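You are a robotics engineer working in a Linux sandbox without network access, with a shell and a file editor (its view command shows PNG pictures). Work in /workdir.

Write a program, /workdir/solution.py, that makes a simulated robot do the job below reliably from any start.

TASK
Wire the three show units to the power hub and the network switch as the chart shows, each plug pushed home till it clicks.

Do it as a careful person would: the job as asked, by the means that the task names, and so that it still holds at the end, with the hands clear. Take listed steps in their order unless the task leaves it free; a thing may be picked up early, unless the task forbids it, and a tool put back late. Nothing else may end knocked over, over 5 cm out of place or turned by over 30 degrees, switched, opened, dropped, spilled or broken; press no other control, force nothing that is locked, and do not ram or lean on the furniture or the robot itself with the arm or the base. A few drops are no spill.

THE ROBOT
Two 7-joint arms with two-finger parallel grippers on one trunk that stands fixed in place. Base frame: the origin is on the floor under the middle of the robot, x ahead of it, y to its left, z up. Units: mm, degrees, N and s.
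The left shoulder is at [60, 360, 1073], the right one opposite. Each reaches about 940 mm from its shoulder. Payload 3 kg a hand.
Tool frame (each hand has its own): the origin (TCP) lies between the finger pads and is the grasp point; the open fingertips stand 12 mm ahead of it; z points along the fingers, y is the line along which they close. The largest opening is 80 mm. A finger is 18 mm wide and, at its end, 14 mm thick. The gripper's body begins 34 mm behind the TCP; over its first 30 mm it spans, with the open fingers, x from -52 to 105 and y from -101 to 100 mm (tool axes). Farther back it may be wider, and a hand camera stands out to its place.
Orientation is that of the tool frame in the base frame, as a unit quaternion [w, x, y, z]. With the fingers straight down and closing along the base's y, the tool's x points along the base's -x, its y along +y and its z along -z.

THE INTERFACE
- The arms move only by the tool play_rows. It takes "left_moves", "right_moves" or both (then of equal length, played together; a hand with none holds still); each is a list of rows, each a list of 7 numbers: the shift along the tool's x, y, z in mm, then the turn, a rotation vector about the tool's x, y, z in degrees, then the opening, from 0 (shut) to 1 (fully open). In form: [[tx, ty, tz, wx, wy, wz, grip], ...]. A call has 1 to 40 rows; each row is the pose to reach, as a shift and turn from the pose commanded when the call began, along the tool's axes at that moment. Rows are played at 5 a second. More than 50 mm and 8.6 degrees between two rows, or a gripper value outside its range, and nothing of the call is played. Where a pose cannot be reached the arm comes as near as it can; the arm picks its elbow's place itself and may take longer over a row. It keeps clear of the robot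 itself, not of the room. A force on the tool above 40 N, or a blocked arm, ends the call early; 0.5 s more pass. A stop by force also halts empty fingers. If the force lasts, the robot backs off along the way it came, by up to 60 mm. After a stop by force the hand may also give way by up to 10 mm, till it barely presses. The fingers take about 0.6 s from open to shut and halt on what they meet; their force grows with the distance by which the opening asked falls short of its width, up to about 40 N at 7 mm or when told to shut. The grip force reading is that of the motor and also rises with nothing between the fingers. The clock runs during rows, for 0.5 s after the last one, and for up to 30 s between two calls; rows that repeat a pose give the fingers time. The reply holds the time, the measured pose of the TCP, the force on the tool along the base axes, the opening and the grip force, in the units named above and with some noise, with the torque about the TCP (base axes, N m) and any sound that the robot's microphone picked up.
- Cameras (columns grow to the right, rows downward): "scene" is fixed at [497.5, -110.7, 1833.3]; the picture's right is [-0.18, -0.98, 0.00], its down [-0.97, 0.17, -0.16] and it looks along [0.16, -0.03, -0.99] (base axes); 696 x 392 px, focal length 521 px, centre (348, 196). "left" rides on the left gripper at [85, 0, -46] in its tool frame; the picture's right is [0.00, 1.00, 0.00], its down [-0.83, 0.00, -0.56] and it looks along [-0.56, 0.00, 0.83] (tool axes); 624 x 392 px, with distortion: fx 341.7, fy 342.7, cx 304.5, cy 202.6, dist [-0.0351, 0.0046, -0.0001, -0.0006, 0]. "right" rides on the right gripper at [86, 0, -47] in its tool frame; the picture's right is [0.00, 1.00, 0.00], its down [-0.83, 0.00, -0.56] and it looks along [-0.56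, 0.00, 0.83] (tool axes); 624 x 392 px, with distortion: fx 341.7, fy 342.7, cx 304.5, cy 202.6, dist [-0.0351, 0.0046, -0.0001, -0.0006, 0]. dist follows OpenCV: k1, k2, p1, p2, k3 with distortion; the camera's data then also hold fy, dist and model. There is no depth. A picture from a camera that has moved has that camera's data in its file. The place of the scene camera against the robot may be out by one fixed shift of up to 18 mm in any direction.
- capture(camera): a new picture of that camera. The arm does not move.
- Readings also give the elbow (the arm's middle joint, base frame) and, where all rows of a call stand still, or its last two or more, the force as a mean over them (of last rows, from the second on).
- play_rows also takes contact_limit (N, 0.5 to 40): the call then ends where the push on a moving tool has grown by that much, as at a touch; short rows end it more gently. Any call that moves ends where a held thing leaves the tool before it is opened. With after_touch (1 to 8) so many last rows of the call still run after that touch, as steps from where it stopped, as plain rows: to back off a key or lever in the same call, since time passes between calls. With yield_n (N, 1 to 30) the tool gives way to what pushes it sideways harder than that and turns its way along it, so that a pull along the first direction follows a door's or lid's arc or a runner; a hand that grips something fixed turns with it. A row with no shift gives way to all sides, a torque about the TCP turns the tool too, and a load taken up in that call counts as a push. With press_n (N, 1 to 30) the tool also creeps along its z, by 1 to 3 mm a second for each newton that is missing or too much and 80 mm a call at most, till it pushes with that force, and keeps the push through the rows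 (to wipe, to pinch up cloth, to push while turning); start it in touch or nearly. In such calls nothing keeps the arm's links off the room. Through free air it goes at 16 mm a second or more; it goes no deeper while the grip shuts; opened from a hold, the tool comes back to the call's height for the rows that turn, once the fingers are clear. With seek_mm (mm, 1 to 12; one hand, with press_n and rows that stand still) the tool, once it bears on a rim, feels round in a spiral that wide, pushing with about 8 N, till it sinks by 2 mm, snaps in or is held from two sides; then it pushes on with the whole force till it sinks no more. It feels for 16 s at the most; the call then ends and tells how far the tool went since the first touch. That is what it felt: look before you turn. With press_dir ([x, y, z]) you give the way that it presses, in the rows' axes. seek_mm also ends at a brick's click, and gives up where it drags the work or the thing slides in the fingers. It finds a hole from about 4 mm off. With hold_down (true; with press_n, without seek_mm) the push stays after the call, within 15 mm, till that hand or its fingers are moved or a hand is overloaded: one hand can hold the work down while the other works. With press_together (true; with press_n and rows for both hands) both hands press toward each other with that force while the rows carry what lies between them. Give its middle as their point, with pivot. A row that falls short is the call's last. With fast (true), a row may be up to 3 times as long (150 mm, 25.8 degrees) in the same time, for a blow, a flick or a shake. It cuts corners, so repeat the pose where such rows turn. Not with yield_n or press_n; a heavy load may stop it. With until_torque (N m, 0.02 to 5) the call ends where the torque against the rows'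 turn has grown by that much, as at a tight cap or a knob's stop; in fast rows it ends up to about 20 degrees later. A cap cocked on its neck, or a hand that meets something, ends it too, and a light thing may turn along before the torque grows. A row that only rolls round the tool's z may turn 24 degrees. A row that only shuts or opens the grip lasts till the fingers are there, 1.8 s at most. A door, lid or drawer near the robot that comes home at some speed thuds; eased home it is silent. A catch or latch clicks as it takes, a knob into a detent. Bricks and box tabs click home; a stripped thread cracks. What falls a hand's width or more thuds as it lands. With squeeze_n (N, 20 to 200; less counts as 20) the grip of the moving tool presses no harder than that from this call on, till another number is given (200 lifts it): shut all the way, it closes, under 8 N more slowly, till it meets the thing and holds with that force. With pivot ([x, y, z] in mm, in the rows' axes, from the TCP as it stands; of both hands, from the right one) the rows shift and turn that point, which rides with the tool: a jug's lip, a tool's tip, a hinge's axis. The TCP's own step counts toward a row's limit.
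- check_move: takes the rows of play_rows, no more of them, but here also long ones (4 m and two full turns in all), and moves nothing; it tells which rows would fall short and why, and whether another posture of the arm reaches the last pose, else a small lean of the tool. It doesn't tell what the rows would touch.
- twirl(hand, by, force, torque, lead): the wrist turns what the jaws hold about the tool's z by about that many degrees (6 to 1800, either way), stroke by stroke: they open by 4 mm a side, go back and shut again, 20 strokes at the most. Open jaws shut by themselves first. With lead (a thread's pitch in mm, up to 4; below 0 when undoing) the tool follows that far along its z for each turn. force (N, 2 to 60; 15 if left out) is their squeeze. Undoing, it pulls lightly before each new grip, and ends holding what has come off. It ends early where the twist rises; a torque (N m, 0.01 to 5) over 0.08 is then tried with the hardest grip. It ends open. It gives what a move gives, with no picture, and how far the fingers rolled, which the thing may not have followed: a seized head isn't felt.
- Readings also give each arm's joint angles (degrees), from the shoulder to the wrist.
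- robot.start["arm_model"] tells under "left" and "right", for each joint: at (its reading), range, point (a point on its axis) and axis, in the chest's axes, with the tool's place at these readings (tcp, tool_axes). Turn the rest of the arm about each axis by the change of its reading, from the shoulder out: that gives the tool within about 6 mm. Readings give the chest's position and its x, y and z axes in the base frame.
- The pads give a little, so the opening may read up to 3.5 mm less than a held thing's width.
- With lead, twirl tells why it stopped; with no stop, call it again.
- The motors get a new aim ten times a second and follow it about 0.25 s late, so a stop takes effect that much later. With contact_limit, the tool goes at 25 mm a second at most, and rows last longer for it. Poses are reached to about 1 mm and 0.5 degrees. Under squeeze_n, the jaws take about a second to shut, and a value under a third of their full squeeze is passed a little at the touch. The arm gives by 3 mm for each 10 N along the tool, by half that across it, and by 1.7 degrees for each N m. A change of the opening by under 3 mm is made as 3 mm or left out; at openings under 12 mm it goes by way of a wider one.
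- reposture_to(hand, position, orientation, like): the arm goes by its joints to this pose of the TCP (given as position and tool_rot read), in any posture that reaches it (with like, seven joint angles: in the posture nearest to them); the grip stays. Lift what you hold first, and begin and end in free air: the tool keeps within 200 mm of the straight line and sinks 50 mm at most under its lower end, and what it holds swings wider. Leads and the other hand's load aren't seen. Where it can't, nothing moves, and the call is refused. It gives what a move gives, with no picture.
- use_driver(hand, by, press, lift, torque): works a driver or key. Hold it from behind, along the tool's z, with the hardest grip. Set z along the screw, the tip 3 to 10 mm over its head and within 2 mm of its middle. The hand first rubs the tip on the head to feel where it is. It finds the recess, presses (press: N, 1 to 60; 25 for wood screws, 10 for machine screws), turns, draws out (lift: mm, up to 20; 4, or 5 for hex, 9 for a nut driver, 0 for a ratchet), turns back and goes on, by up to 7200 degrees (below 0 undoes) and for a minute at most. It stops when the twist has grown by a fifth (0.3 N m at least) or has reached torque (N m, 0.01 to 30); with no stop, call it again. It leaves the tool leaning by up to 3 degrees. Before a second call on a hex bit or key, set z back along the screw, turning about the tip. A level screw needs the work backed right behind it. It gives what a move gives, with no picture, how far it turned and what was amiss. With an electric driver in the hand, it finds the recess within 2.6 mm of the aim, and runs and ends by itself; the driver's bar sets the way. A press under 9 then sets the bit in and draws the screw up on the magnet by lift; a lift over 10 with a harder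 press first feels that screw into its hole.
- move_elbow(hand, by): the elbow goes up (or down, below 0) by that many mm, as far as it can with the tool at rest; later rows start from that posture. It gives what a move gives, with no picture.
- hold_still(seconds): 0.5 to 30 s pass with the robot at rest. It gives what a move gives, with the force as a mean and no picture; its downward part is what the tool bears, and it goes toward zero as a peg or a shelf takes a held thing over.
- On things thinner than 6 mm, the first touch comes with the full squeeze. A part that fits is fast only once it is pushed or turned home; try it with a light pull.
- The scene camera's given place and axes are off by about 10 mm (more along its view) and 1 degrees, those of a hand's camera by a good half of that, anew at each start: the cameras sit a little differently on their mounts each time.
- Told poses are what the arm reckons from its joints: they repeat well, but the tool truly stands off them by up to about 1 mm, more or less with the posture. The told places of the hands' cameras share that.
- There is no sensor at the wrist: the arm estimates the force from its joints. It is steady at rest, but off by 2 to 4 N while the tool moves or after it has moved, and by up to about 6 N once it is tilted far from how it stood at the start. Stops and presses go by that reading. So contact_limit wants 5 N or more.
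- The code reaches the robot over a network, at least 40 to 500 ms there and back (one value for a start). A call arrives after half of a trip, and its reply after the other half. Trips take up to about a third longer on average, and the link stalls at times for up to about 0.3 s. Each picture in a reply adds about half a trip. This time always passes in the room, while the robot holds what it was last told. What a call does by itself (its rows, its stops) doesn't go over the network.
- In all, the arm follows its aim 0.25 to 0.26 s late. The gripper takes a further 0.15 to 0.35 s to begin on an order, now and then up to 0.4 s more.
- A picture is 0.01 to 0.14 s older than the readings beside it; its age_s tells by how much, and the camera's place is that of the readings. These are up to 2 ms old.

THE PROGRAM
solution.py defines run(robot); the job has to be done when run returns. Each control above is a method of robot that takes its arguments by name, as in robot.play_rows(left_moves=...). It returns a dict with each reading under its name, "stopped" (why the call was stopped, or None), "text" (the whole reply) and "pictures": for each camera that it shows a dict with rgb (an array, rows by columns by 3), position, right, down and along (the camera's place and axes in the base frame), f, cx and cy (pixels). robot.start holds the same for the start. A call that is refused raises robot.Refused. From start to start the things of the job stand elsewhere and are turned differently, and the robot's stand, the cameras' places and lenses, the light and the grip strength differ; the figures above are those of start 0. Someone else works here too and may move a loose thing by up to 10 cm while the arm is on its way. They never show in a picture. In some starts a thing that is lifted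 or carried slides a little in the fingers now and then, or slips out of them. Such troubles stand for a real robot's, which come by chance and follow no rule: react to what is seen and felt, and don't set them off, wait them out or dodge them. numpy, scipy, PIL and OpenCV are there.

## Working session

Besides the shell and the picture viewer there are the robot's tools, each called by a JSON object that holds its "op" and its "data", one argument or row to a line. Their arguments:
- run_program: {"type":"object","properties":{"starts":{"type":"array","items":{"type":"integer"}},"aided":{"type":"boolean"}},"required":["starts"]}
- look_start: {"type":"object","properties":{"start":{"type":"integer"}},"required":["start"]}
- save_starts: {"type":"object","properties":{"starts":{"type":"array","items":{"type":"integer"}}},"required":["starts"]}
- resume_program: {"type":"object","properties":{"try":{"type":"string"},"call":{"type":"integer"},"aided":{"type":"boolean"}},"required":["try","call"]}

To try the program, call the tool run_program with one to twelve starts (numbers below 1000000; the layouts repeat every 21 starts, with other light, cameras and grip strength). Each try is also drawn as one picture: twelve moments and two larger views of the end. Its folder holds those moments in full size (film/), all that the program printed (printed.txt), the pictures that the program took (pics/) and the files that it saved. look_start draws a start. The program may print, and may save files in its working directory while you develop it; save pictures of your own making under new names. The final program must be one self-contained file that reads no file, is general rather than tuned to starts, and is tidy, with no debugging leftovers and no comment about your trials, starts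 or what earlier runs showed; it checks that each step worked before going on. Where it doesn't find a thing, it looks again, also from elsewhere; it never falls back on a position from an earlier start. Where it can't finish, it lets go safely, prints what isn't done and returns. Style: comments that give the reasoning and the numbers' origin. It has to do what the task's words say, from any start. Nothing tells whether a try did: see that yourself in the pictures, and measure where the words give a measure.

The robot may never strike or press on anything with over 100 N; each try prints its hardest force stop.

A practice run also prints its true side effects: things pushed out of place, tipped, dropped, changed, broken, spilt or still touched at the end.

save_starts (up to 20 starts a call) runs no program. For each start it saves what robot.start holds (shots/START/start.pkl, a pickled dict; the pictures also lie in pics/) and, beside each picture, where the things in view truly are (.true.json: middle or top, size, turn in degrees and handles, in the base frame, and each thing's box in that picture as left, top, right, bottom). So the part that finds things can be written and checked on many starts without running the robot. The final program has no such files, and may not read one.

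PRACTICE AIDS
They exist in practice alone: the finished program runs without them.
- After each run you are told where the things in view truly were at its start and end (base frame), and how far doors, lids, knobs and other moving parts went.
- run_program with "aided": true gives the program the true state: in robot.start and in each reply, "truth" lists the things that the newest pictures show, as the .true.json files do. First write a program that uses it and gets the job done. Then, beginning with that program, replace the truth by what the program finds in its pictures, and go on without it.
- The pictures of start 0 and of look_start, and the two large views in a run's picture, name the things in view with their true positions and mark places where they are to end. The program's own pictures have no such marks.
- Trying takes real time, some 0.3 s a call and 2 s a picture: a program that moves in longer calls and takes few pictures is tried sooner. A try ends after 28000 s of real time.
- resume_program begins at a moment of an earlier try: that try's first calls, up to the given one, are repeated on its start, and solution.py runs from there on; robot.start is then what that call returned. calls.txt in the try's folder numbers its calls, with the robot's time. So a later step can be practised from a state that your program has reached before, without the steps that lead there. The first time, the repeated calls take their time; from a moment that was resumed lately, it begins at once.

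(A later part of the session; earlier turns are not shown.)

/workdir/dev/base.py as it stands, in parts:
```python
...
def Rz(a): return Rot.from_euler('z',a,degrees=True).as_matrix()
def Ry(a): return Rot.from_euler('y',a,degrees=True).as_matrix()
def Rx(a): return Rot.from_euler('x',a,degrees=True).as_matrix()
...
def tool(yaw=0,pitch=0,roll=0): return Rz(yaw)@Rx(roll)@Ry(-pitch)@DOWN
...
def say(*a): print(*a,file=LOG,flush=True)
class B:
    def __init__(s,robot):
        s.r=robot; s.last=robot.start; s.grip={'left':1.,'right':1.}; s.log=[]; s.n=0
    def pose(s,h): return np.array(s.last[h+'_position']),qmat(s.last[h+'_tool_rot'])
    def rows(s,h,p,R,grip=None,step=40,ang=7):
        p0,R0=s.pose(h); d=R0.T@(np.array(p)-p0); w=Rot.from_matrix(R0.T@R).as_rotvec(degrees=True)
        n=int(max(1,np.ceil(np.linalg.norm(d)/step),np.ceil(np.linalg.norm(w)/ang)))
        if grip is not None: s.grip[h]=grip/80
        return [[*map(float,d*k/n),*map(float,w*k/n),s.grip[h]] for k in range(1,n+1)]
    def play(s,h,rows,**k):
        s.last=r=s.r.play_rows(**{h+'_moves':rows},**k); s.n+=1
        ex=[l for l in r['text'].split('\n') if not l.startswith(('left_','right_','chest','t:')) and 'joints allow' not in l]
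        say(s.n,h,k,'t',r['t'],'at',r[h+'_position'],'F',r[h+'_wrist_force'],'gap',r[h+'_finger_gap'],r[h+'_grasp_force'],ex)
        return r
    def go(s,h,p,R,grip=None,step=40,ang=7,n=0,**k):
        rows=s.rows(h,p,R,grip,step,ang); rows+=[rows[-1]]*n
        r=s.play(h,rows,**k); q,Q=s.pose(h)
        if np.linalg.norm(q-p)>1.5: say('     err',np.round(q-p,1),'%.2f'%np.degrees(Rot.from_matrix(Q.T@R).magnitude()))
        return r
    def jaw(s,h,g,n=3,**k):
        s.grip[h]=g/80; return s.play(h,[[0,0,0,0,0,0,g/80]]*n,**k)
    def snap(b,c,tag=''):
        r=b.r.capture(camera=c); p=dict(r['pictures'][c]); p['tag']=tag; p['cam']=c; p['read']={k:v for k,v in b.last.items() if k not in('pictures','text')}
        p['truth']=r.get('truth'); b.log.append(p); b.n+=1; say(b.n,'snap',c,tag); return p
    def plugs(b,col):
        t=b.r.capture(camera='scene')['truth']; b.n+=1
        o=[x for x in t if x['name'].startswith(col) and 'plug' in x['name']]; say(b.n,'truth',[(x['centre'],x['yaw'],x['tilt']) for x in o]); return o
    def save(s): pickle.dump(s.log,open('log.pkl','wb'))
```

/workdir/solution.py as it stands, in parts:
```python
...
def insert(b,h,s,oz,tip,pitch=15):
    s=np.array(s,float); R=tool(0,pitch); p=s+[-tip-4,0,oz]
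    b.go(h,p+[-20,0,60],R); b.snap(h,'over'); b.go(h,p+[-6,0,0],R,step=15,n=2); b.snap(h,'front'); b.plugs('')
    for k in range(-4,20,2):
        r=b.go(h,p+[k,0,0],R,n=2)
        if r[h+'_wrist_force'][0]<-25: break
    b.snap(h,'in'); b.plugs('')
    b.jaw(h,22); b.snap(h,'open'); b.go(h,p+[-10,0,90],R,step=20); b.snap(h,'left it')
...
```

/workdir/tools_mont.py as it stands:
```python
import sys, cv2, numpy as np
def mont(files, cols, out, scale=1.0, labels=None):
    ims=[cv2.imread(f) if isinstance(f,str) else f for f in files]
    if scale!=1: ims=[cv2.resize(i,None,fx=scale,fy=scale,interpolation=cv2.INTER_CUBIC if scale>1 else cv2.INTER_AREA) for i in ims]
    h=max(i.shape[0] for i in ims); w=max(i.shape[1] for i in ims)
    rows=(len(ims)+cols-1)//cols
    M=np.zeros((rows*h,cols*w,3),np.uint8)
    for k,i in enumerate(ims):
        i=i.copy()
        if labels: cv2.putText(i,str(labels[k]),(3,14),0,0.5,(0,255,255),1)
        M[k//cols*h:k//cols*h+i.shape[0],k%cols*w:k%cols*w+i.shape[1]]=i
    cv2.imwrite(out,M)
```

```bash
cd /workdir; grep -v -e snap -e truth runs/005_start0/log.txt | cut -c1-260; cat > dev/show.py <<'E'
import sys; sys.path.insert(0,'.')
import pickle
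from tools_mont import *
log=pickle.load(open(sys.argv[1]+'/log.pkl','rb'))
sel=eval(sys.argv[2]) if len(sys.argv)>2 else range(len(log))
g=lambda im:(255*(im/255.)**0.8).astype(np.uint8)
cols=int(sys.argv[3]) if len(sys.argv)>3 else 3
mont([g(log[i]['rgb'])[::-1,::-1,::-1] if log[i]['cam']!='scene' else log[i]['rgb'][:,36:660,::-1] for i in sel],cols,'v/a.png',float(sys.argv[4]) if len(sys.argv)>4 else 1,labels=[f"{i} {log[i]['tag']}" for i in sel])
E
python3 dev/show.py runs/005_start0 "[0,2,3,5,6,9,12,13,15,16,18,19]"
```

```text
1 right {} t 1.6 at [520.0, -420.2, 1000.2] F [-2.4, -0.5, 0.7] gap 79.9 0.0 []
2 left {} t 3.7 at [579.6, 329.6, 759.6] F [-0.2, -0.4, 0.0] gap 20.4 0.0 []
3 left {'contact_limit': 6} t 5.5 at [581.2, 329.8, 752.1] F [0.1, -0.6, 2.1] gap 20.4 0.0 ["stopped in row 6 (left hand): the force on the tool changed by as much as was asked; the commanded pose now lies on the row's line, as far along as the tool got"]
     err [ 1.2 -0.2  7.1] 0.16
4 left {} t 6.7 at [579.1, 330.3, 850.0] F [0.2, -0.3, -1.1] gap 20.4 0.0 []
5 left {} t 10.3 at [664.6, 305.9, 844.9] F [-0.8, -0.1, -0.3] gap 24.4 0.1 []
7 left {} t 11.5 at [665.3, 306.6, 764.7] F [0.1, -0.1, 0.1] gap 24.4 0.1 []
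8 left {} t 13.0 at [664.7, 306.7, 754.2] F [0.3, -0.1, 2.2] gap 24.4 0.0 []
10 left {} t 14.7 at [664.6, 306.7, 754.1] F [-0.2, -0.7, 2.1] gap 9.0 39.9 []
12 left {} t 16.1 at [664.5, 305.9, 824.5] F [0.7, -1.3, -1.0] gap 9.0 40.4 []
14 left {} t 19.8 at [754.3, 188.7, 842.1] F [-1.1, -1.2, 1.1] gap 9.0 40.2 []
16 left {} t 21.8 at [768.5, 188.9, 781.7] F [0.1, 0.8, 2.1] gap 9.0 40.3 []
19 left {} t 23.1 at [770.2, 189.1, 782.3] F [0.1, 0.0, 1.1] gap 9.0 39.9 []
20 left {} t 24.3 at [772.3, 189.7, 782.1] F [-0.8, -0.3, 1.5] gap 9.0 39.9 []
21 left {} t 25.4 at [774.7, 189.4, 781.9] F [-1.4, 1.2, 0.0] gap 9.0 40.2 []
22 left {} t 26.6 at [775.6, 189.6, 782.4] F [-3.5, 1.9, 1.9] gap 9.0 40.2 []
23 left {} t 27.7 at [777.5, 189.8, 782.6] F [-9.5, 3.6, 5.0] gap 9.0 39.5 []
24 left {} t 28.9 at [779.6, 189.7, 782.6] F [-12.1, 4.8, 5.6] gap 9.0 40.4 []
     err [1.7 0.4 0.6] 0.31
26 left {} t 31.2 at [784.2, 189.6, 782.5] F [-9.1, 6.3, 6.4] gap 9.0 40.7 []
27 left {} t 32.3 at [784.3, 189.7, 782.6] F [-15.6, 9.0, 9.2] gap 9.0 39.9 []
     err [-2.2  0.5  0.6] 0.24
28 left {} t 33.5 at [784.7, 189.5, 781.6] F [-27.5, 10.7, 13.2] gap 9.0 40.1 []
     err [-3.8  0.3 -0.4] 0.53
31 left {} t 36.0 at [784.5, 189.5, 781.4] F [-0.2, -0.7, 0.7] gap 22.0 0.0 []
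33 left {} t 37.7 at [771.0, 185.9, 867.9] F [0.4, -0.8, 0.8] gap 22.0 0.1 []
     err [ 6.5 -3.3 -4.1] 0.77
35 left {} t 40.3 at [519.1, 419.9, 1000.0] F [1.5, -0.2, -0.9] gap 22.0 0.1 []
37 right {} t 43.5 at [687.5, -524.1, 845.8] F [-2.6, -1.0, 0.2] gap 23.8 0.0 []
39 right {} t 44.7 at [686.7, -524.1, 766.6] F [-2.7, -0.9, -0.2] gap 23.8 0.0 []
40 right {} t 46.3 at [686.8, -524.2, 754.5] F [-2.4, -0.6, 0.4] gap 23.8 0.1 []
42 right {} t 47.9 at [686.8, -524.2, 754.5] F [-2.4, -0.6, 0.5] gap 13.0 40.2 []
44 right {} t 49.3 at [687.2, -523.9, 825.5] F [-2.3, -1.3, -0.8] gap 13.0 39.8 []
46 right {} t 52.3 at [753.5, -429.7, 843.6] F [-1.5, -0.5, 1.5] gap 13.2 40.2 []
48 right {} t 54.4 at [767.8, -431.0, 783.1] F [-2.6, -1.5, 2.2] gap 13.2 40.1 []
51 right {} t 55.7 at [769.0, -430.4, 783.1] F [-1.6, -1.1, 0.7] gap 13.2 39.9 []
52 right {} t 56.8 at [771.3, -429.9, 783.0] F [-2.4, -0.5, 0.4] gap 13.2 39.8 []
53 right {} t 58.0 at [773.7, -430.7, 782.8] F [-3.1, -2.3, 0.5] gap 13.0 40.2 []
54 right {} t 59.1 at [775.0, -429.8, 783.1] F [-4.8, -1.4, 0.9] gap 13.0 39.7 []
55 right {} t 60.3 at [776.3, -429.9, 783.0] F [-6.4, -1.1, 0.6] gap 13.0 39.6 []
56 right {} t 61.4 at [779.1, -430.0, 783.0] F [-6.6, -0.2, -1.2] gap 13.0 40.2 []
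57 right {} t 62.6 at [780.4, -429.9, 782.8] F [-10.3, 2.0, -0.6] gap 13.0 40.1 []
58 right {} t 63.7 at [781.4, -430.2, 783.2] F [-17.9, 2.6, 2.1] gap 13.0 40.7 []
     err [-2.   0.1  0.1] 0.24
60 right {} t 66.0 at [785.8, -430.2, 783.1] F [-24.0, 2.5, 6.3] gap 13.0 40.2 []
     err [-1.6  0.1  0. ] 0.30
61 right {} t 67.2 at [785.9, -430.2, 783.0] F [-33.4, 1.4, 7.6] gap 13.0 39.7 []
     err [-3.5  0.1 -0.1] 0.31
64 right {} t 69.5 at [785.7, -430.2, 783.0] F [-1.4, -1.3, 0.9] gap 22.0 0.2 []
66 right {} t 71.2 at [771.4, -431.6, 873.0] F [-1.6, -1.6, -1.5] gap 22.0 0.0 []
     err [ 8.  -1.3 -0.1] 0.90
68 right {} t 73.6 at [519.5, -421.1, 999.2] F [-2.5, -0.7, 1.6] gap 22.0 0.0 []
```

View /workdir/v/a.png

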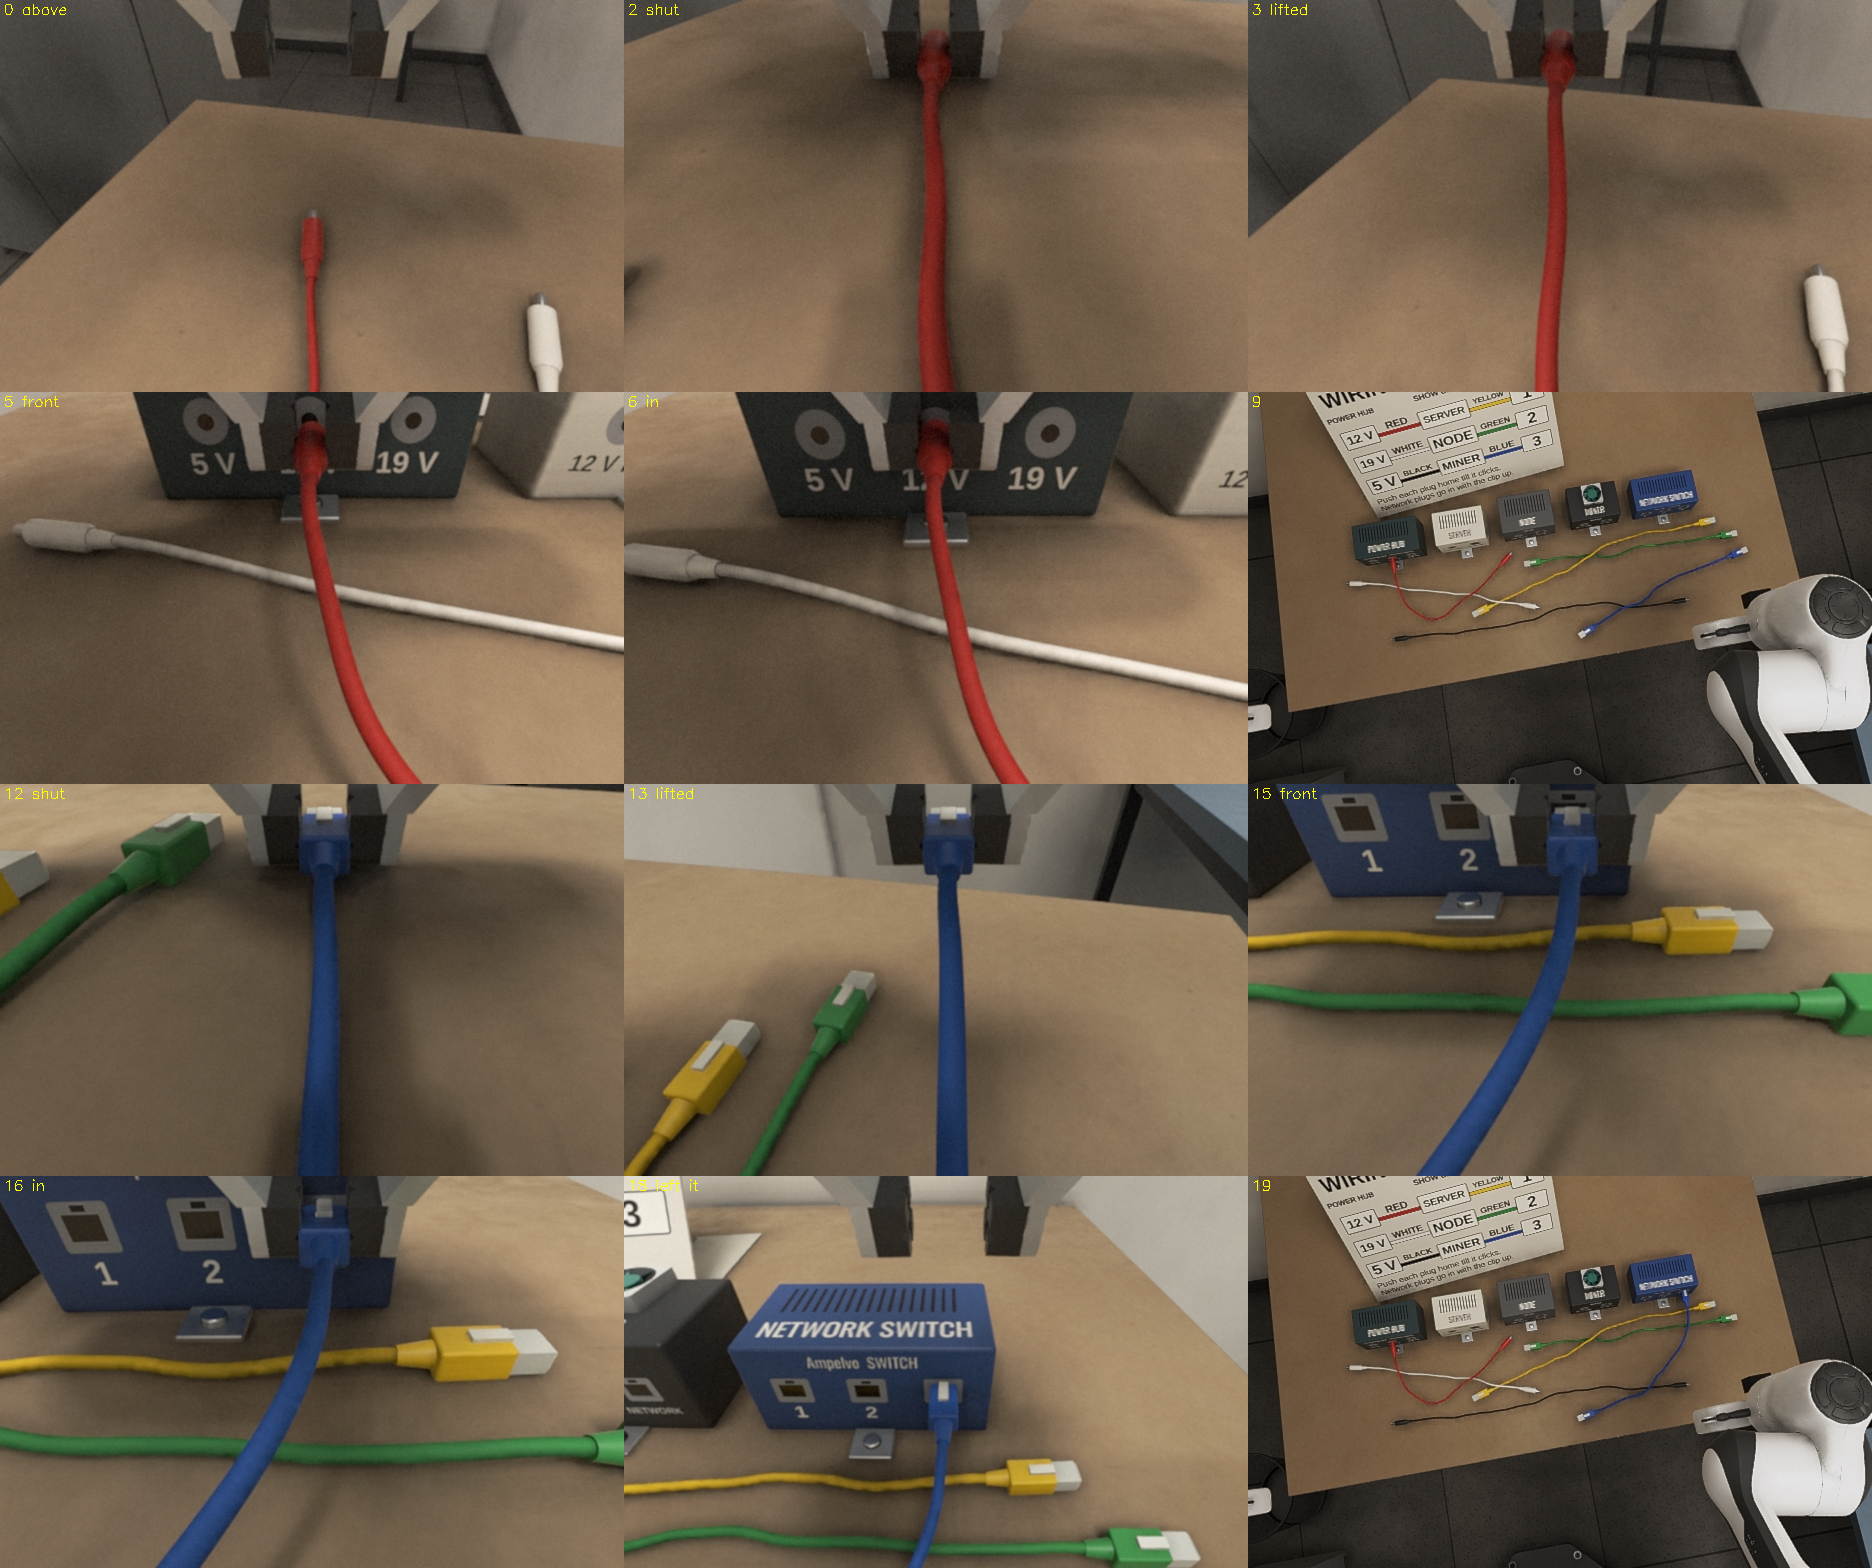

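```bash
cd /workdir; grep -E "^(25|59) " runs/005_start0/log.txt; grep truth runs/005_start0/log.txt | cut -c1-420; cat runs/005_start0/printed.txt
```

```text
25 left {} t 30.0 at [784.2, 189.6, 782.6] F [-7.4, 5.4, 4.5] gap 9.0 39.7 ['heard: snap']
59 right {} t 64.9 at [785.7, -430.1, 783.0] F [-17.6, 1.7, 4.5] gap 13.0 39.9 ['heard: snap']
18 truth [([772.0, 189.0, 773.0], -90.0, 91), ([763.0, -41.0, 745.0], -141.0, 90), ([688.0, -528.0, 746.0], -168.0, 90), ([582.0, -186.0, 747.0], 23.0, 88), ([654.0, -74.0, 746.0], 164.0, 86), ([766.0, 280.0, 745.0], -10.0, 90), ([662.0, 24.0, 746.0], 17.0, 90), ([767.0, -475.0, 746.0], -178.0, 90), ([609.0, -386.0, 745.0], 179.0, 90), ([744.0, -100.0, 746.0], 1.0, 90)]
30 truth [([788.0, 190.0, 773.0], -90.0, 93), ([763.0, -41.0, 745.0], -140.0, 90), ([688.0, -528.0, 746.0], -168.0, 90), ([582.0, -186.0, 747.0], 23.0, 88), ([654.0, -74.0, 746.0], 164.0, 86), ([766.0, 280.0, 745.0], -10.0, 90), ([662.0, 24.0, 746.0], 17.0, 90), ([767.0, -475.0, 746.0], -178.0, 90), ([609.0, -386.0, 745.0], 179.0, 90), ([744.0, -100.0, 746.0], 1.0, 90)]
50 truth [([788.0, 190.0, 773.0], -90.0, 92), ([763.0, -41.0, 745.0], -140.0, 90), ([772.0, -431.0, 775.0], -90.0, 90), ([581.0, -182.0, 746.0], 7.0, 90), ([654.0, -74.0, 746.0], 164.0, 86), ([766.0, 280.0, 745.0], -10.0, 90), ([662.0, 24.0, 746.0], 17.0, 90), ([767.0, -475.0, 746.0], -178.0, 90), ([634.0, 201.0, 745.0], -2.0, 90), ([744.0, -100.0, 746.0], 1.0, 90)]
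63 truth [([788.0, 190.0, 773.0], -90.0, 92), ([763.0, -41.0, 745.0], -140.0, 90), ([790.0, -430.0, 775.0], -90.0, 89), ([581.0, -185.0, 746.0], 12.0, 90), ([654.0, -74.0, 746.0], 164.0, 86), ([766.0, 280.0, 745.0], -10.0, 90), ([662.0, 24.0, 746.0], 17.0, 90), ([767.0, -475.0, 746.0], -178.0, 90), ([634.0, 201.0, 745.0], -2.0, 90), ([609.0, -387.0, 745.0], 175.0, 90)]
70 truth [([788.0, 190.0, 773.0], -90.0, 92), ([763.0, -41.0, 745.0], -140.0, 90), ([790.0, -430.0, 775.0], -90.0, 90), ([581.0, -185.0, 746.0], 12.0, 90), ([654.0, -74.0, 746.0], 164.0, 86), ([766.0, 280.0, 745.0], -10.0, 90), ([662.0, 24.0, 746.0], 17.0, 90), ([767.0, -475.0, 746.0], -178.0, 90), ([634.0, 201.0, 745.0], -2.0, 90), ([608.0, -387.0, 745.0], 175.0, 90)]
```

```bash
cd /workdir; python3 - <<'E'
s=open('dev/base.py').read()
s=s.replace("s.log=[]; s.n=0","s.log=[]; s.n=0; s.cmd={h:s.pose(h) for h in s.grip}")
s=s.replace("p0,R0=s.pose(h); d=R0.T","p0,R0=s.cmd[h]; d=R0.T")
s=s.replace("""s.n+=1
        ex=""","""s.n+=1
        p0,R0=s.cmd[h]; d=R0@np.array(rows[-1][:3]); f=1
        if r['stopped'] and d@d>0: f=np.clip((s.pose(h)[0]-p0)@d/(d@d),0,1)
        s.cmd[h]=(p0+f*d,R0@Rot.from_rotvec(f*np.array(rows[-1][3:6]),degrees=True).as_matrix())
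        if 'press_n' in k: s.cmd[h]=s.pose(h)
        ex=""")
s=s.replace("'joints allow' not in l]","'joints allow' not in l]; ex=[e[:k.get('w',40) if 'as much as was asked' in e else 400] for e in ex]")
s=s.replace("say(b.n,'snap',c,tag)","say(b.n,'pic',len(b.log)-1,c,tag)")
open('dev/base.py','w').write(s)
E
cat dev/base.py > solution.py; cat >> solution.py <<'E'
def low(R,gap):
    return min((R@[x,y,12])[2] for x in(-9,9) for y in(-gap/2-14,gap/2+14))
def pick(b,h,c,head,tab,pitch=15,roll=0,gap=22,lift=70,w=10):
    c=np.array(c,float); R=tool(head,pitch,roll); up=Rz(head)@Rx(roll)@[0,0,1]
    def at(g,m): 
        z=tab+m-low(R,g); return c+Rz(head)@[-4*pitch/15,0,0]+up*(z-c[2])/up[2]
    p=at(gap,0.7)
    b.go(h,p+[0,0,90],R,gap); b.go(h,p+[0,0,10],R); b.go(h,p,R,step=4,n=2)
    if roll:
        b.jaw(h,w+3.5); p=at(w+3.5,0.3); b.go(h,p,R,n=2)
    b.snap(h,'down'); b.jaw(h,0); b.snap(h,'shut'); b.go(h,p+[0,0,lift],R,step=20); b.snap(h,'lifted')
    return (Rz(head)@Rx(roll)).T@(p-c)
def run(robot):
    b=B(robot); h='left'
    b.go('right',[520,-420,1000],tool(0,0))
    for pit,rol,g in [(0,0,20),(15,0,20),(-15,0,20),(0,15,20),(0,-15,20),(0,15,0),(20,0,20),(25,0,20)]:
        R=tool(90,pit,rol); z=740-low(R,g)
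        b.go(h,[590,380,z+25],R,g,n=2); b.go(h,[590,380,z+6],R); r=b.go(h,[590,380,z-4],R,step=1,contact_limit=6); say('TOUCH',pit,rol,g,round(b.pose(h)[0][2]-z,1)); b.go(h,[590,380,z+25],R)
    b.go(h,[700,190,860],tool(90,0),20)
    for x,pit,rol in [(715,0,0),(740,0,0),(740,15,0),(740,0,-5)]:
        R=tool(90,pit,rol); b.go(h,[x,190,790],R,n=1); r=b.go(h,[x,190,759],R,step=2,contact_limit=6); say('BODY',x,pit,rol,b.pose(h)[0],r['stopped']); b.go(h,[x,190,800],R)
    b.go(h,[700,250,880],tool(0,15))
    o=pick(b,h,[664,310,745],102,739.6); say('o',o)
    s=np.array([800,189.2,772.6]); b.go(h,s+[-50,0,70],tool(0,15))
    for dy,dz,dp,dyaw in [(1.5,0,0,0),(2.5,0,0,0),(3.5,0,0,0),(0,1.5,0,0),(0,2.5,0,0),(0,-1.5,0,0),(0,-2.5,0,0),(0,0,6,0),(0,0,-6,0),(0,0,0,6)]:
        Q=Rz(dyaw)@Ry(-dp); R=Q@tool(0,15); p=s+[0,dy,dz]+Q@(o-[21.5,0,0])
        b.go(h,p-[6,0,0],R,n=2); e=b.pose(h)[0]-p; r=b.go(h,p+[9,0,0],R,step=2,contact_limit=7); say('TOL',dy,dz,dp,dyaw,e.round(1),(b.pose(h)[0]-p).round(1),r[h+'_wrist_force']); b.go(h,p-[6,0,0],R,step=5)
    b.snap(h,'after'); b.plugs('red')
    p=s+[0,3,0]+o-[21.5,0,0]; R=tool(0,15); b.go(h,p-[2,0,0],R,n=2)
    b.play(h,[[0,0,0,0,0,0,0]]*5,press_n=22,seek_mm=5,press_dir=list(map(float,R.T@[1,0,0]))); b.plugs('red'); b.snap(h,'seek')
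    b.jaw(h,22); b.go(h,p+[-20,0,90],R); b.go(h,[520,420,1000],tool(0,0))
    h='right'; t=b.plugs('red'); t=[x for x in t if x['centre'][1]<100][0]
    o=pick(b,h,t['centre'],t['yaw']+90,740.9,8,13,18); b.plugs('red'); b.snap('scene')
    b.save()
E
```

```text
(no output)
```

{"op": "run_program", "data": {
  "starts": [0],
  "aided": true
}}

```text
start 0: the program ran to its end; ended at 149 s after 108 calls; force stops 0; side effects: wr red lead b is still touched; picture: runs/006_start0/film.png
truly, at the start (base frame, mm): red power lead middle [715.0, 140.0, 744.0]; red power plug middle [664.0, 310.0, 745.0], turned 12.0 degrees; red power plug middle [756.0, -32.0, 745.0], turned -173.0 degrees; blue network lead middle [642.0, -355.0, 744.0]; blue network plug middle [688.0, -528.0, 746.0], turned -168.0 degrees; blue network plug middle [582.0, -186.0, 747.0], turned 23.0 degrees; white power lead middle [713.0, 102.0, 744.0]; white power plug middle [652.0, -73.0, 746.0], turned 162.0 degrees; white power plug middle [764.0, 281.0, 745.0], turned -10.0 degrees; yellow network lead middle [731.0, -223.0, 744.0]; yellow network plug middle [662.0, 24.0, 746.0], turned 17.0 degrees; yellow network plug middle [767.0, -475.0, 746.0], turned -178.0 degrees; black power lead middle [626.0, -93.0, 742.0]; black power plug middle [634.0, 201.0, 745.0], turned -2.0 degrees; black power plug middle [609.0, -386.0, 745.0], turned 179.0 degrees; green network lead middle [736.0, -307.0, 743.0]
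truly, at the end (base frame, mm): red power lead middle [704.0, 96.0, 780.0]; red power plug middle [788.0, 190.0, 774.0], turned -91.0 degrees; red power plug middle [762.0, -43.0, 816.0], turned -136.0 degrees; blue network lead middle [642.0, -355.0, 744.0]; blue network plug middle [688.0, -528.0, 746.0], turned -168.0 degrees; blue network plug middle [582.0, -186.0, 747.0], turned 23.0 degrees; white power lead middle [714.0, 102.0, 744.0]; white power plug middle [654.0, -74.0, 746.0], turned 164.0 degrees; white power plug middle [766.0, 280.0, 745.0], turned -10.0 degrees; yellow network lead middle [731.0, -223.0, 744.0]; yellow network plug middle [767.0, -475.0, 746.0], turned -178.0 degrees; black power lead middle [626.0, -93.0, 742.0]; black power plug middle [634.0, 201.0, 745.0], turned -2.0 degrees; black power plug middle [609.0, -386.0, 745.0], turned 179.0 degrees; green network lead middle [736.0, -307.0, 743.0]; green network plug middle [744.0, -100.0, 746.0], turned 1.0 degrees
```

```bash
cd /workdir; grep -E "TOUCH|BODY|TOL|heard|^o " runs/006_start0/log.txt | cut -c1-260; tail -32 runs/006_start0/log.txt | cut -c1-500; python3 dev/show.py runs/006_start0 "range(2,9)" 4 0.8
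```

```text
TOUCH 0 0 20 0.3
TOUCH 15 0 20 0.3
TOUCH -15 0 20 0.4
TOUCH 0 15 20 0.5
TOUCH 0 -15 20 0.3
TOUCH 0 15 0 0.1
TOUCH 20 0 20 0.3
TOUCH 25 0 20 0.2
BODY 715 0 0 [715.6 189.4 771.5] stopped in row 13 (left hand): the force on the tool changed by as much as was asked; the commanded pose now lies on the row's line, as far along as the tool got
BODY 740 0 0 [740.7 189.2 771.6] stopped in row 12 (left hand): the force on the tool changed by as much as was asked; the commanded pose now lies on the row's line, as far along as the tool got
BODY 740 15 0 [740.7 189.8 776.1] stopped in row 10 (left hand): the force on the tool changed by as much as was asked; the commanded pose now lies on the row's line, as far along as the tool got
BODY 740 0 -5 [740.9 189.4 766.3] stopped in row 15 (left hand): the force on the tool changed by as much as was asked; the commanded pose now lies on the row's line, as far along as the tool got
o [-4.00000000e+00  2.64908811e-14  9.22048132e+00]
TOL 1.5 0 0 0 [-6.1 -0.3 -0.3] [ 0.1 -0.9  0.5] [-1.7, 0.2, 0.9]
TOL 2.5 0 0 0 [-5.8  0.2 -0.3] [-0.4 -1.5  0.3] [-1.1, -2.8, 2.6]
TOL 3.5 0 0 0 [-5.1 -0.3  0.1] [-0.4 -2.3 -0.1] [-1.9, -2.9, 2.1]
TOL 0 1.5 0 0 [-5.7 -0.4 -0.7] [-0.4  0.6 -1.6] [-0.8, 0.6, 0.5]
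TOL 0 2.5 0 0 [-6.2 -0.6 -0.6] [-0.2  0.2 -1.3] [-1.2, -0.2, -0.6]
TOL 0 -1.5 0 0 [-5.7 -0.5 -0.3] [ 0.1 -0.5 -0.7] [-0.2, -0.3, 1.0]
TOL 0 -2.5 0 0 [-6.4 -0.1 -0. ] [-0.2 -0.7 -0.3] [-0.8, 0.9, 0.9]
TOL 0 0 6 0 [-5.6 -0.3 -0.2] [-0.3  0.2  0.1] [-0.6, -0.6, 0.4]
TOL 0 0 -6 0 [-5.9 -0.4  0.3] [2.3 0.4 0.5] [0.9, 0.2, -0.6]
TOL 0 0 0 6 [-5.6 -0.5  0.6] [-0.4  0.5 -0. ] [-0.1, 0.0, 1.0]
90 left {'press_n': 22, 'seek_mm': 5, 'press_dir': [-0.9659258262890682, 0.0, 0.25881904510252074]} t 131.6 at [784.0, 190.2, 782.7] F [-0.9, -1.0, 1.1] gap 9.0 39.9 ['the left tool went since the first touch: [8.2, -0.1, 0.9]', 'heard: snap', 'stopped in row 
82 left {'contact_limit': 7} t 121.4 at [777.9, 189.6, 784.9] F [0.9, 0.2, -0.6] gap 9.0 39.8 ['stopped in row 7 (left hand): the force ']
     err [-6.7  0.4  0.5] 0.17
TOL 0 0 -6 0 [-5.9 -0.4  0.3] [2.3 0.4 0.5] [0.9, 0.2, -0.6]
83 left {} t 122.4 at [770.0, 188.8, 784.5] F [0.7, 0.1, -0.5] gap 9.0 39.8 []
84 left {} t 123.7 at [769.0, 186.0, 782.4] F [-0.3, -0.2, -0.7] gap 9.0 40.1 []
85 left {'contact_limit': 7} t 125.4 at [774.2, 187.0, 781.8] F [-0.1, 0.0, 1.0] gap 9.0 40.2 ['stopped in row 5 (left hand): the force ']
     err [-9.4  0.5 -0. ] 0.34
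TOL 0 0 0 6 [-5.6 -0.5  0.6] [-0.4  0.5 -0. ] [-0.1, 0.0, 1.0]
86 left {} t 126.4 at [769.2, 186.5, 781.7] F [1.1, -0.4, -0.5] gap 9.0 39.8 []
87 pic 3 left after
88 truth [([773.0, 187.0, 773.0], -85.0, 92), ([763.0, -41.0, 745.0], -138.0, 90)]
89 left {} t 127.7 at [773.1, 192.2, 781.8] F [-0.5, -0.8, 0.7] gap 9.0 40.3 []
90 left {'press_n': 22, 'seek_mm': 5, 'press_dir': [-0.9659258262890682, 0.0, 0.25881904510252074]} t 131.6 at [784.0, 190.2, 782.7] F [-0.9, -1.0, 1.1] gap 9.0 39.9 ['the left tool went since the first touch: [8.2, -0.1, 0.9]', 'heard: snap', 'stopped in row 5 (left hand): it sank and bears again, or is held from two sides; the commanded pose is now the measured one']
91 truth [([788.0, 190.0, 774.0], -91.0, 90), ([762.0, -41.0, 745.0], -136.0, 90)]
92 pic 4 left seek
93 left {} t 133.3 at [785.0, 189.9, 781.8] F [-1.2, -0.6, 1.0] gap 22.0 0.1 []
94 left {} t 134.4 at [754.7, 192.1, 870.9] F [1.0, -0.1, -0.8] gap 22.0 0.0 []
95 left {} t 136.8 at [520.3, 419.2, 999.5] F [0.6, -0.8, -1.1] gap 22.0 0.0 []
96 truth [([788.0, 190.0, 774.0], -91.0, 90), ([762.0, -41.0, 745.0], -136.0, 90)]
97 right {} t 140.6 at [758.4, -43.5, 850.5] F [-1.9, -0.2, -0.5] gap 17.5 0.1 []
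     err [ 0.3 -1.7  0.9] 0.18
98 right {} t 142.3 at [757.8, -42.0, 770.0] F [-1.9, -0.8, -0.5] gap 17.5 0.1 []
99 right {} t 143.8 at [757.5, -42.1, 759.5] F [-1.1, -0.6, 1.0] gap 17.5 0.1 []
100 right {} t 145.0 at [757.5, -42.1, 759.5] F [-1.1, -0.7, 0.9] gap 13.4 0.1 []
101 right {} t 146.1 at [757.5, -42.0, 758.6] F [-0.9, -0.5, 1.5] gap 13.4 0.1 []
102 pic 5 right down
103 right {} t 147.8 at [757.4, -42.0, 758.6] F [-1.0, -0.5, 1.3] gap 8.7 39.6 []
104 pic 6 right shut
105 right {} t 149.2 at [757.8, -42.4, 828.3] F [-1.2, -1.2, -1.1] gap 8.7 40.1 []
106 pic 7 right lifted
107 truth [([788.0, 190.0, 774.0], -91.0, 90), ([762.0, -43.0, 816.0], -136.0, 91)]
108 pic 8 scene 
```

```bash
cd /workdir; cat > dev/exp_common.py <<'E'
def low(R,gap):
    return min((R@[x,y,12])[2] for x in(-9,9) for y in(-gap/2-14,gap/2+14))
def pick(b,h,c,head,tab,pitch=15,roll=0,gap=24,lift=70,w=10):
    c=np.array(c,float); R=tool(head,pitch,roll); up=Rz(head)@Rx(roll)@[0,0,1]
    def at(g,m): 
        z=tab+m-low(R,g); return c+Rz(head)@[-4*pitch/15,0,0]+up*(z-c[2])/up[2]
    p=at(gap,0.7)
    b.go(h,p+[0,0,90],R,gap); b.snap(h,'above'); b.go(h,p+[0,0,10],R); b.go(h,p,R,step=4,n=2)
    if roll:
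        b.jaw(h,w+3.5); p=at(w+3.5,0.3); b.go(h,p,R,n=2)
    b.jaw(h,0); b.go(h,p+[0,0,lift],R,step=20); b.snap(h,'lifted')
    return (Rz(head)@Rx(roll)).T@(p-c)
E
cat dev/base.py dev/exp_common.py > solution.py; cat >> solution.py <<'E'
def trial(b,h,s,o,tip,cases,col):
    for dy,dz,dp,dyaw,dr in cases:
        Q=Rz(dyaw)@Ry(-dp)@Rx(dr); R=Q@tool(0,15); p=s+[0,dy,dz]+Q@(o-[tip,0,0])
        b.go(h,p-[6,0,0],R,n=1); b.go(h,p-[1.5,0,0],R,n=1); t0=b.last['t']
        r=b.play(h,[[0,0,0,0,0,0,0]]*5,press_n=27,seek_mm=5,press_dir=list(map(float,R.T@[1,0,0]))); q=b.pose(h)[0]
        say('TOL',dy,dz,dp,dyaw,dr,(q-p).round(1),'snap' in r['text'],'%.1f'%(r['t']-t0),r['stopped']); b.plugs(col); b.snap(h,str((dy,dz,dp,dyaw,dr)))
        r=b.go(h,q-[25,0,0],R,step=3); say('PULL',r['stopped'],(b.pose(h)[0]-q).round(1),r[h+'_finger_gap'])
        if r['stopped']: return
def run(robot):
    b=B(robot)
    if robot.start['left_position'][0]==635.8:
        h='right'; o=pick(b,h,[688,-528,745.8],-78,740.3,w=14); s=np.array([800.9,-430.3,773.9]); b.go(h,s+[-50,0,70],tool(0,15))
        trial(b,h,s,o,23.5,[(2.5,0,0,0,0),(0,2.5,0,0,0),(0,-2.5,0,0,0),(0,0,6,0,0),(0,0,-6,0,0),(0,0,0,0,6),(0,0,0,5,0),(0,0,0,0,12)],'blue'); b.jaw(h,24); b.go(h,[600,-450,950],tool(0,0))
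        h='left'; o=pick(b,h,[664,310,745],102,739.6); s=np.array([800,189.2,772.6]); b.go(h,s+[-50,0,70],tool(0,15))
        trial(b,h,s,o,21.5,[(0,0,7,0,0),(0,0,-7,0,0),(0,0,0,7,0),(0,3,0,0,0),(0,-3,0,0,0),(0,0,13,0,0)],'red'); b.jaw(h,24); b.go(h,[600,450,950],tool(0,0))
    else:
        h='right'; b.go('left',[520,420,1000],tool(0,0))
        for k in range(2):
            t=b.plugs('blue') if k else None
            b.go(h,[600,-200,850],tool(90,0),24); b.snap(h,'other')
            b.go(h,[600,-360,850],tool(-90,0),24); b.snap(h,'this')
            if k: break
            hd=-113
            o=pick(b,h,[579,-439,747],hd,740.3,pitch=0,lift=40); p=b.cmd[h][0]
            b.go(h,p+[0,0,35],tool(hd,0,-65)); b.snap(h,'rolled'); b.snap('scene'); b.plugs('blue')
            r=b.go(h,p+[0,0,5],tool(hd,0,-65),step=3,contact_limit=6); b.snap(h,'low')
            b.jaw(h,30); b.snap(h,'open'); b.go(h,p+[0,0,70],tool(hd,0,0))
    b.save()
E
```

```text
(no output)
```

{"op": "run_program", "data": {
  "starts": [0,18],
  "aided": true
}}

```text
start 0: the program ran to its end; ended at 203 s after 104 calls; force stops 0; side effects: none; picture: runs/007_start0/film.png
truly, at the start (base frame, mm): red power lead middle [715.0, 140.0, 744.0]; red power plug middle [664.0, 310.0, 745.0], turned 12.0 degrees; red power plug middle [756.0, -32.0, 745.0], turned -173.0 degrees; blue network lead middle [642.0, -355.0, 744.0]; blue network plug middle [688.0, -528.0, 746.0], turned -168.0 degrees; blue network plug middle [582.0, -186.0, 747.0], turned 23.0 degrees; white power lead middle [713.0, 102.0, 744.0]; white power plug middle [652.0, -73.0, 746.0], turned 162.0 degrees; white power plug middle [764.0, 281.0, 745.0], turned -10.0 degrees; yellow network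 lead middle [731.0, -223.0, 744.0]; yellow network plug middle [662.0, 24.0, 746.0], turned 17.0 degrees; yellow network plug middle [767.0, -475.0, 746.0], turned -178.0 degrees; black power lead middle [626.0, -93.0, 742.0]; black power plug middle [634.0, 201.0, 745.0], turned -2.0 degrees; black power plug middle [609.0, -386.0, 745.0], turned 179.0 degrees; green network lead middle [736.0, -307.0, 743.0]
truly, at the end (base frame, mm): red power lead middle [691.0, 97.0, 744.0]; red power plug middle [766.0, 199.0, 746.0], turned -79.0 degrees; red power plug middle [765.0, -40.0, 745.0], turned -136.0 degrees; blue network lead middle [615.0, -346.0, 748.0]; blue network plug middle [757.0, -435.0, 753.0], turned -101.0 degrees; blue network plug middle [552.0, -191.0, 746.0], turned 4.0 degrees; white power lead middle [713.0, 102.0, 744.0]; white power plug middle [654.0, -74.0, 746.0], turned 163.0 degrees; white power plug middle [763.0, 281.0, 745.0], turned -9.0 degrees; yellow network lead middle [731.0, -223.0, 744.0]; yellow network plug middle [662.0, 24.0, 746.0], turned 17.0 degrees; yellow network plug middle [767.0, -476.0, 747.0], turned -178.0 degrees; black power lead middle [626.0, -94.0, 742.0]; black power plug middle [634.0, 201.0, 745.0], turned -2.0 degrees; black power plug middle [608.0, -388.0, 745.0], turned 173.0 degrees; green network lead middle [736.0, -307.0, 743.0]

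start 18: the program ran to its end; ended at 32 s after 26 calls; force stops 0; side effects: none; picture: runs/007_start18/film.png
truly, at the start (base frame, mm): red power lead middle [758.0, 185.0, 743.0]; red power plug middle [758.0, 363.0, 745.0], turned 0.0 degrees; red power plug middle [758.0, 8.0, 745.0], turned -180.0 degrees; blue network lead middle [617.0, -268.0, 746.0]; blue network plug middle [579.0, -439.0, 747.0], turned 111.0 degrees; blue network plug middle [712.0, -120.0, 747.0], turned 46.0 degrees; white power lead middle [693.0, 144.0, 743.0]; white power plug middle [707.0, -41.0, 745.0], turned -176.0 degrees; white power plug middle [679.0, 330.0, 745.0], turned 4.0 degrees; yellow network lead middle [641.0, -159.0, 743.0]; yellow network plug middle [667.0, 96.0, 746.0], turned -5.0 degrees; yellow network plug middle [637.0, -416.0, 746.0], turned -176.0 degrees; black power lead middle [610.0, -15.0, 742.0]; black power plug middle [638.0, 279.0, 745.0], turned -6.0 degrees; black power plug middle [581.0, -309.0, 745.0], turned 173.0 degrees; green network lead middle [742.0, -338.0, 743.0]
truly, at the end (base frame, mm): red power lead middle [758.0, 185.0, 743.0]; red power plug middle [758.0, 363.0, 745.0], turned 0.0 degrees; red power plug middle [758.0, 8.0, 745.0], turned -180.0 degrees; blue network lead middle [644.0, -285.0, 746.0]; blue network plug middle [560.0, -444.0, 747.0], turned -31.0 degrees; blue network plug middle [719.0, -122.0, 747.0], turned 155.0 degrees; white power lead middle [693.0, 144.0, 743.0]; white power plug middle [707.0, -41.0, 745.0], turned -176.0 degrees; white power plug middle [679.0, 330.0, 745.0], turned 4.0 degrees; yellow network lead middle [642.0, -159.0, 743.0]; yellow network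 plug middle [667.0, 96.0, 746.0], turned -5.0 degrees; yellow network plug middle [637.0, -416.0, 746.0], turned -176.0 degrees; black power lead middle [610.0, -15.0, 742.0]; black power plug middle [638.0, 279.0, 745.0], turned -6.0 degrees; black power plug middle [581.0, -309.0, 745.0], turned 173.0 degrees; green network lead middle [742.0, -338.0, 743.0]
```

```bash
cd /workdir; grep -E "TOL|PULL|truth" runs/007_start0/log.txt | cut -c1-260; tail -22 runs/007_start18/log.txt | cut -c1-300; python3 dev/show.py runs/007_start18 "range(0,10)" 4 0.8
```

```text
TOL 2.5 0 0 0 0 [12.5 -1.9  0.7] True 3.7 stopped in row 5 (right hand): it sank and bears again, or is held from two sides; the commanded pose is now the measured one
12 truth [([790.0, -430.0, 775.0], -90.0, 89), ([580.0, -185.0, 746.0], 12.0, 90)]
PULL None [-23.8  -0.2  -0.4] 13.0
TOL 0 2.5 0 0 0 [12.6  0.2 -1.6] True 4.2 stopped in row 5 (right hand): it sank and bears again, or is held from two sides; the commanded pose is now the measured one
18 truth [([790.0, -430.0, 775.0], -90.0, 89), ([577.0, -187.0, 746.0], 13.0, 90)]
PULL None [-24.3  -0.2  -0.6] 13.0
TOL 0 -2.5 0 0 0 [12.5  0.2  3.2] True 6.5 stopped in row 5 (right hand): it sank and bears again, or is held from two sides; the commanded pose is now the measured one
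24 truth [([790.0, -430.0, 775.0], -90.0, 89), ([574.0, -189.0, 746.0], 14.0, 90)]
PULL None [-24.3  -0.3  -0.7] 13.0
TOL 0 0 6 0 0 [13.2  0.9  2.9] True 10.0 stopped in row 5 (right hand): it sank and bears again, or is held from two sides; the commanded pose is now the measured one
30 truth [([790.0, -430.0, 775.0], -90.0, 90), ([570.0, -190.0, 746.0], 14.0, 90)]
PULL None [-24.1   0.1  -0.2] 13.0
TOL 0 0 -6 0 0 [6.3 0.4 0.4] False 8.3 stopped in row 5 (right hand): it sank and bears again, or is held from two sides; the commanded pose is now the measured one
36 truth [([783.0, -430.0, 777.0], -90.0, 83), ([566.0, -189.0, 746.0], 16.0, 90)]
PULL None [-24.3   0.2   0.1] 13.0
TOL 0 0 0 0 6 [1.4 1.6 0.9] False 8.5 stopped in row 5 (right hand): it sank and bears again, or is held from two sides; the commanded pose is now the measured one
42 truth [([778.0, -429.0, 775.0], -92.0, 88), ([563.0, -189.0, 746.0], 13.0, 90)]
PULL None [-24.1  -0.4  -0.3] 13.0
TOL 0 0 0 5 0 [8.9 1.5 1.1] False 11.9 stopped in row 5 (right hand): it sank and bears again, or is held from two sides; the commanded pose is now the measured one
48 truth [([786.0, -431.0, 776.0], -86.0, 88), ([560.0, -198.0, 746.0], 18.0, 90)]
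PULL None [-25.2  -0.2  -0.5] 13.0
TOL 0 0 0 0 12 [0.8 1.4 0.5] False 8.1 stopped in row 5 (right hand): it sank and bears again, or is held from two sides; the commanded pose is now the measured one
54 truth [([778.0, -429.0, 775.0], -92.0, 89), ([558.0, -197.0, 746.0], 12.0, 90)]
PULL None [-24.7   0.   -0.6] 13.0
TOL 0 0 7 0 0 [5.2 1.3 2.1] False 11.6 stopped in row 5 (left hand): it sank and bears again, or is held from two sides; the commanded pose is now the measured one
70 truth [([783.0, 190.0, 772.0], -92.0, 95), ([763.0, -41.0, 745.0], -138.0, 90)]
PULL None [-24.4  -0.4  -0.7] 9.0
TOL 0 0 -7 0 0 [5.1 0.5 1.2] False 8.0 stopped in row 5 (left hand): it sank and bears again, or is held from two sides; the commanded pose is now the measured one
76 truth [([783.0, 190.0, 777.0], -88.0, 81), ([762.0, -42.0, 745.0], -138.0, 90)]
PULL None [-24.5   0.2  -0.4] 9.0
TOL 0 0 0 7 0 [5.4 0.6 1.6] False 8.4 stopped in row 5 (left hand): it sank and bears again, or is held from two sides; the commanded pose is now the measured one
82 truth [([783.0, 187.0, 775.0], -82.0, 88), ([763.0, -42.0, 745.0], -138.0, 90)]
PULL None [-25.1   0.   -0.6] 9.0
TOL 0 3 0 0 0 [ 9.9  0.4 -1.7] True 3.5 stopped in row 5 (left hand): it sank and bears again, or is held from two sides; the commanded pose is now the measured one
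88 truth [([788.0, 190.0, 774.0], -89.0, 89), ([762.0, -42.0, 745.0], -138.0, 90)]
PULL None [-24.4   0.4  -0.7] 9.0
TOL 0 -3 0 0 0 [10.   0.6  4.2] True 5.7 stopped in row 5 (left hand): it sank and bears again, or is held from two sides; the commanded pose is now the measured one
94 truth [([788.0, 190.0, 774.0], -90.0, 90), ([762.0, -42.0, 745.0], -137.0, 90)]
PULL None [-24.2  -0.9  -0.3] 9.0
TOL 0 0 13 0 0 [2.7 1.4 0.1] False 8.7 stopped in row 5 (left hand): it sank and bears again, or is held from two sides; the commanded pose is now the measured one
100 truth [([781.0, 191.0, 768.0], -96.0, 105), ([763.0, -41.0, 745.0], -137.0, 90)]
PULL None [-23.8   0.1  -0.2] 9.0
8 right {} t 13.6 at [578.8, -439.5, 763.7] F [-0.8, 0.9, 0.1] gap 23.7 0.0 []
9 right {} t 15.2 at [579.2, -439.1, 753.2] F [-0.1, 0.3, -0.2] gap 23.7 0.1 []
10 right {} t 16.8 at [579.2, -439.1, 753.2] F [-0.3, 0.3, 0.0] gap 12.2 39.3 []
11 right {} t 17.9 at [579.0, -439.0, 792.5] F [-1.0, 1.1, -0.5] gap 12.2 39.1 []
12 pic 3 right lifted
13 right {} t 20.7 at [578.7, -438.8, 828.6] F [0.5, 1.6, 1.0] gap 12.2 39.4 []
14 pic 4 right rolled
15 pic 5 scene 
16 truth [([573.0, -439.0, 825.0], -23.0, 91), ([716.0, -123.0, 747.0], 155.0, 90)]
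17 right {'contact_limit': 6} t 23.2 at [579.0, -438.8, 812.9] F [-0.3, 2.2, 2.0] gap 12.2 39.6 ['stopped in row 7 (right hand): the force']
     err [ 0.   0.2 14.9] 0.20
18 pic 6 right low
19 right {} t 25.0 at [579.0, -438.8, 813.0] F [-0.3, 2.1, 1.5] gap 30.1 0.4 []
20 pic 7 right open
21 right {} t 27.8 at [579.0, -438.9, 863.2] F [0.2, -0.3, -0.8] gap 30.1 0.0 []
22 truth [([560.0, -444.0, 747.0], -31.0, 93), ([719.0, -122.0, 747.0], 155.0, 95)]
23 right {} t 30.7 at [585.9, -358.2, 858.8] F [0.2, 1.3, -1.6] gap 24.1 0.0 ['right hand out of reach, approached as far as the arm can: row 9 (row 9: joint 7 at its end (1 is at the shoulder); short by 13.0 mm and 9.0 degrees)']
     err [ -14.1 -158.2    8.8] 103.89
24 pic 8 right other
25 right {} t 31.7 at [585.7, -358.7, 858.6] F [0.3, 1.2, -1.6] gap 24.1 0.0 ['right hand out of reach, approached as far as the arm can: row 1 (row 1: joint 7 at its end (1 is at the shoulder); short by 6.0 mm and 7.0 degrees)']
     err [-14.3   1.3   8.6] 76.11
26 pic 9 right this
```

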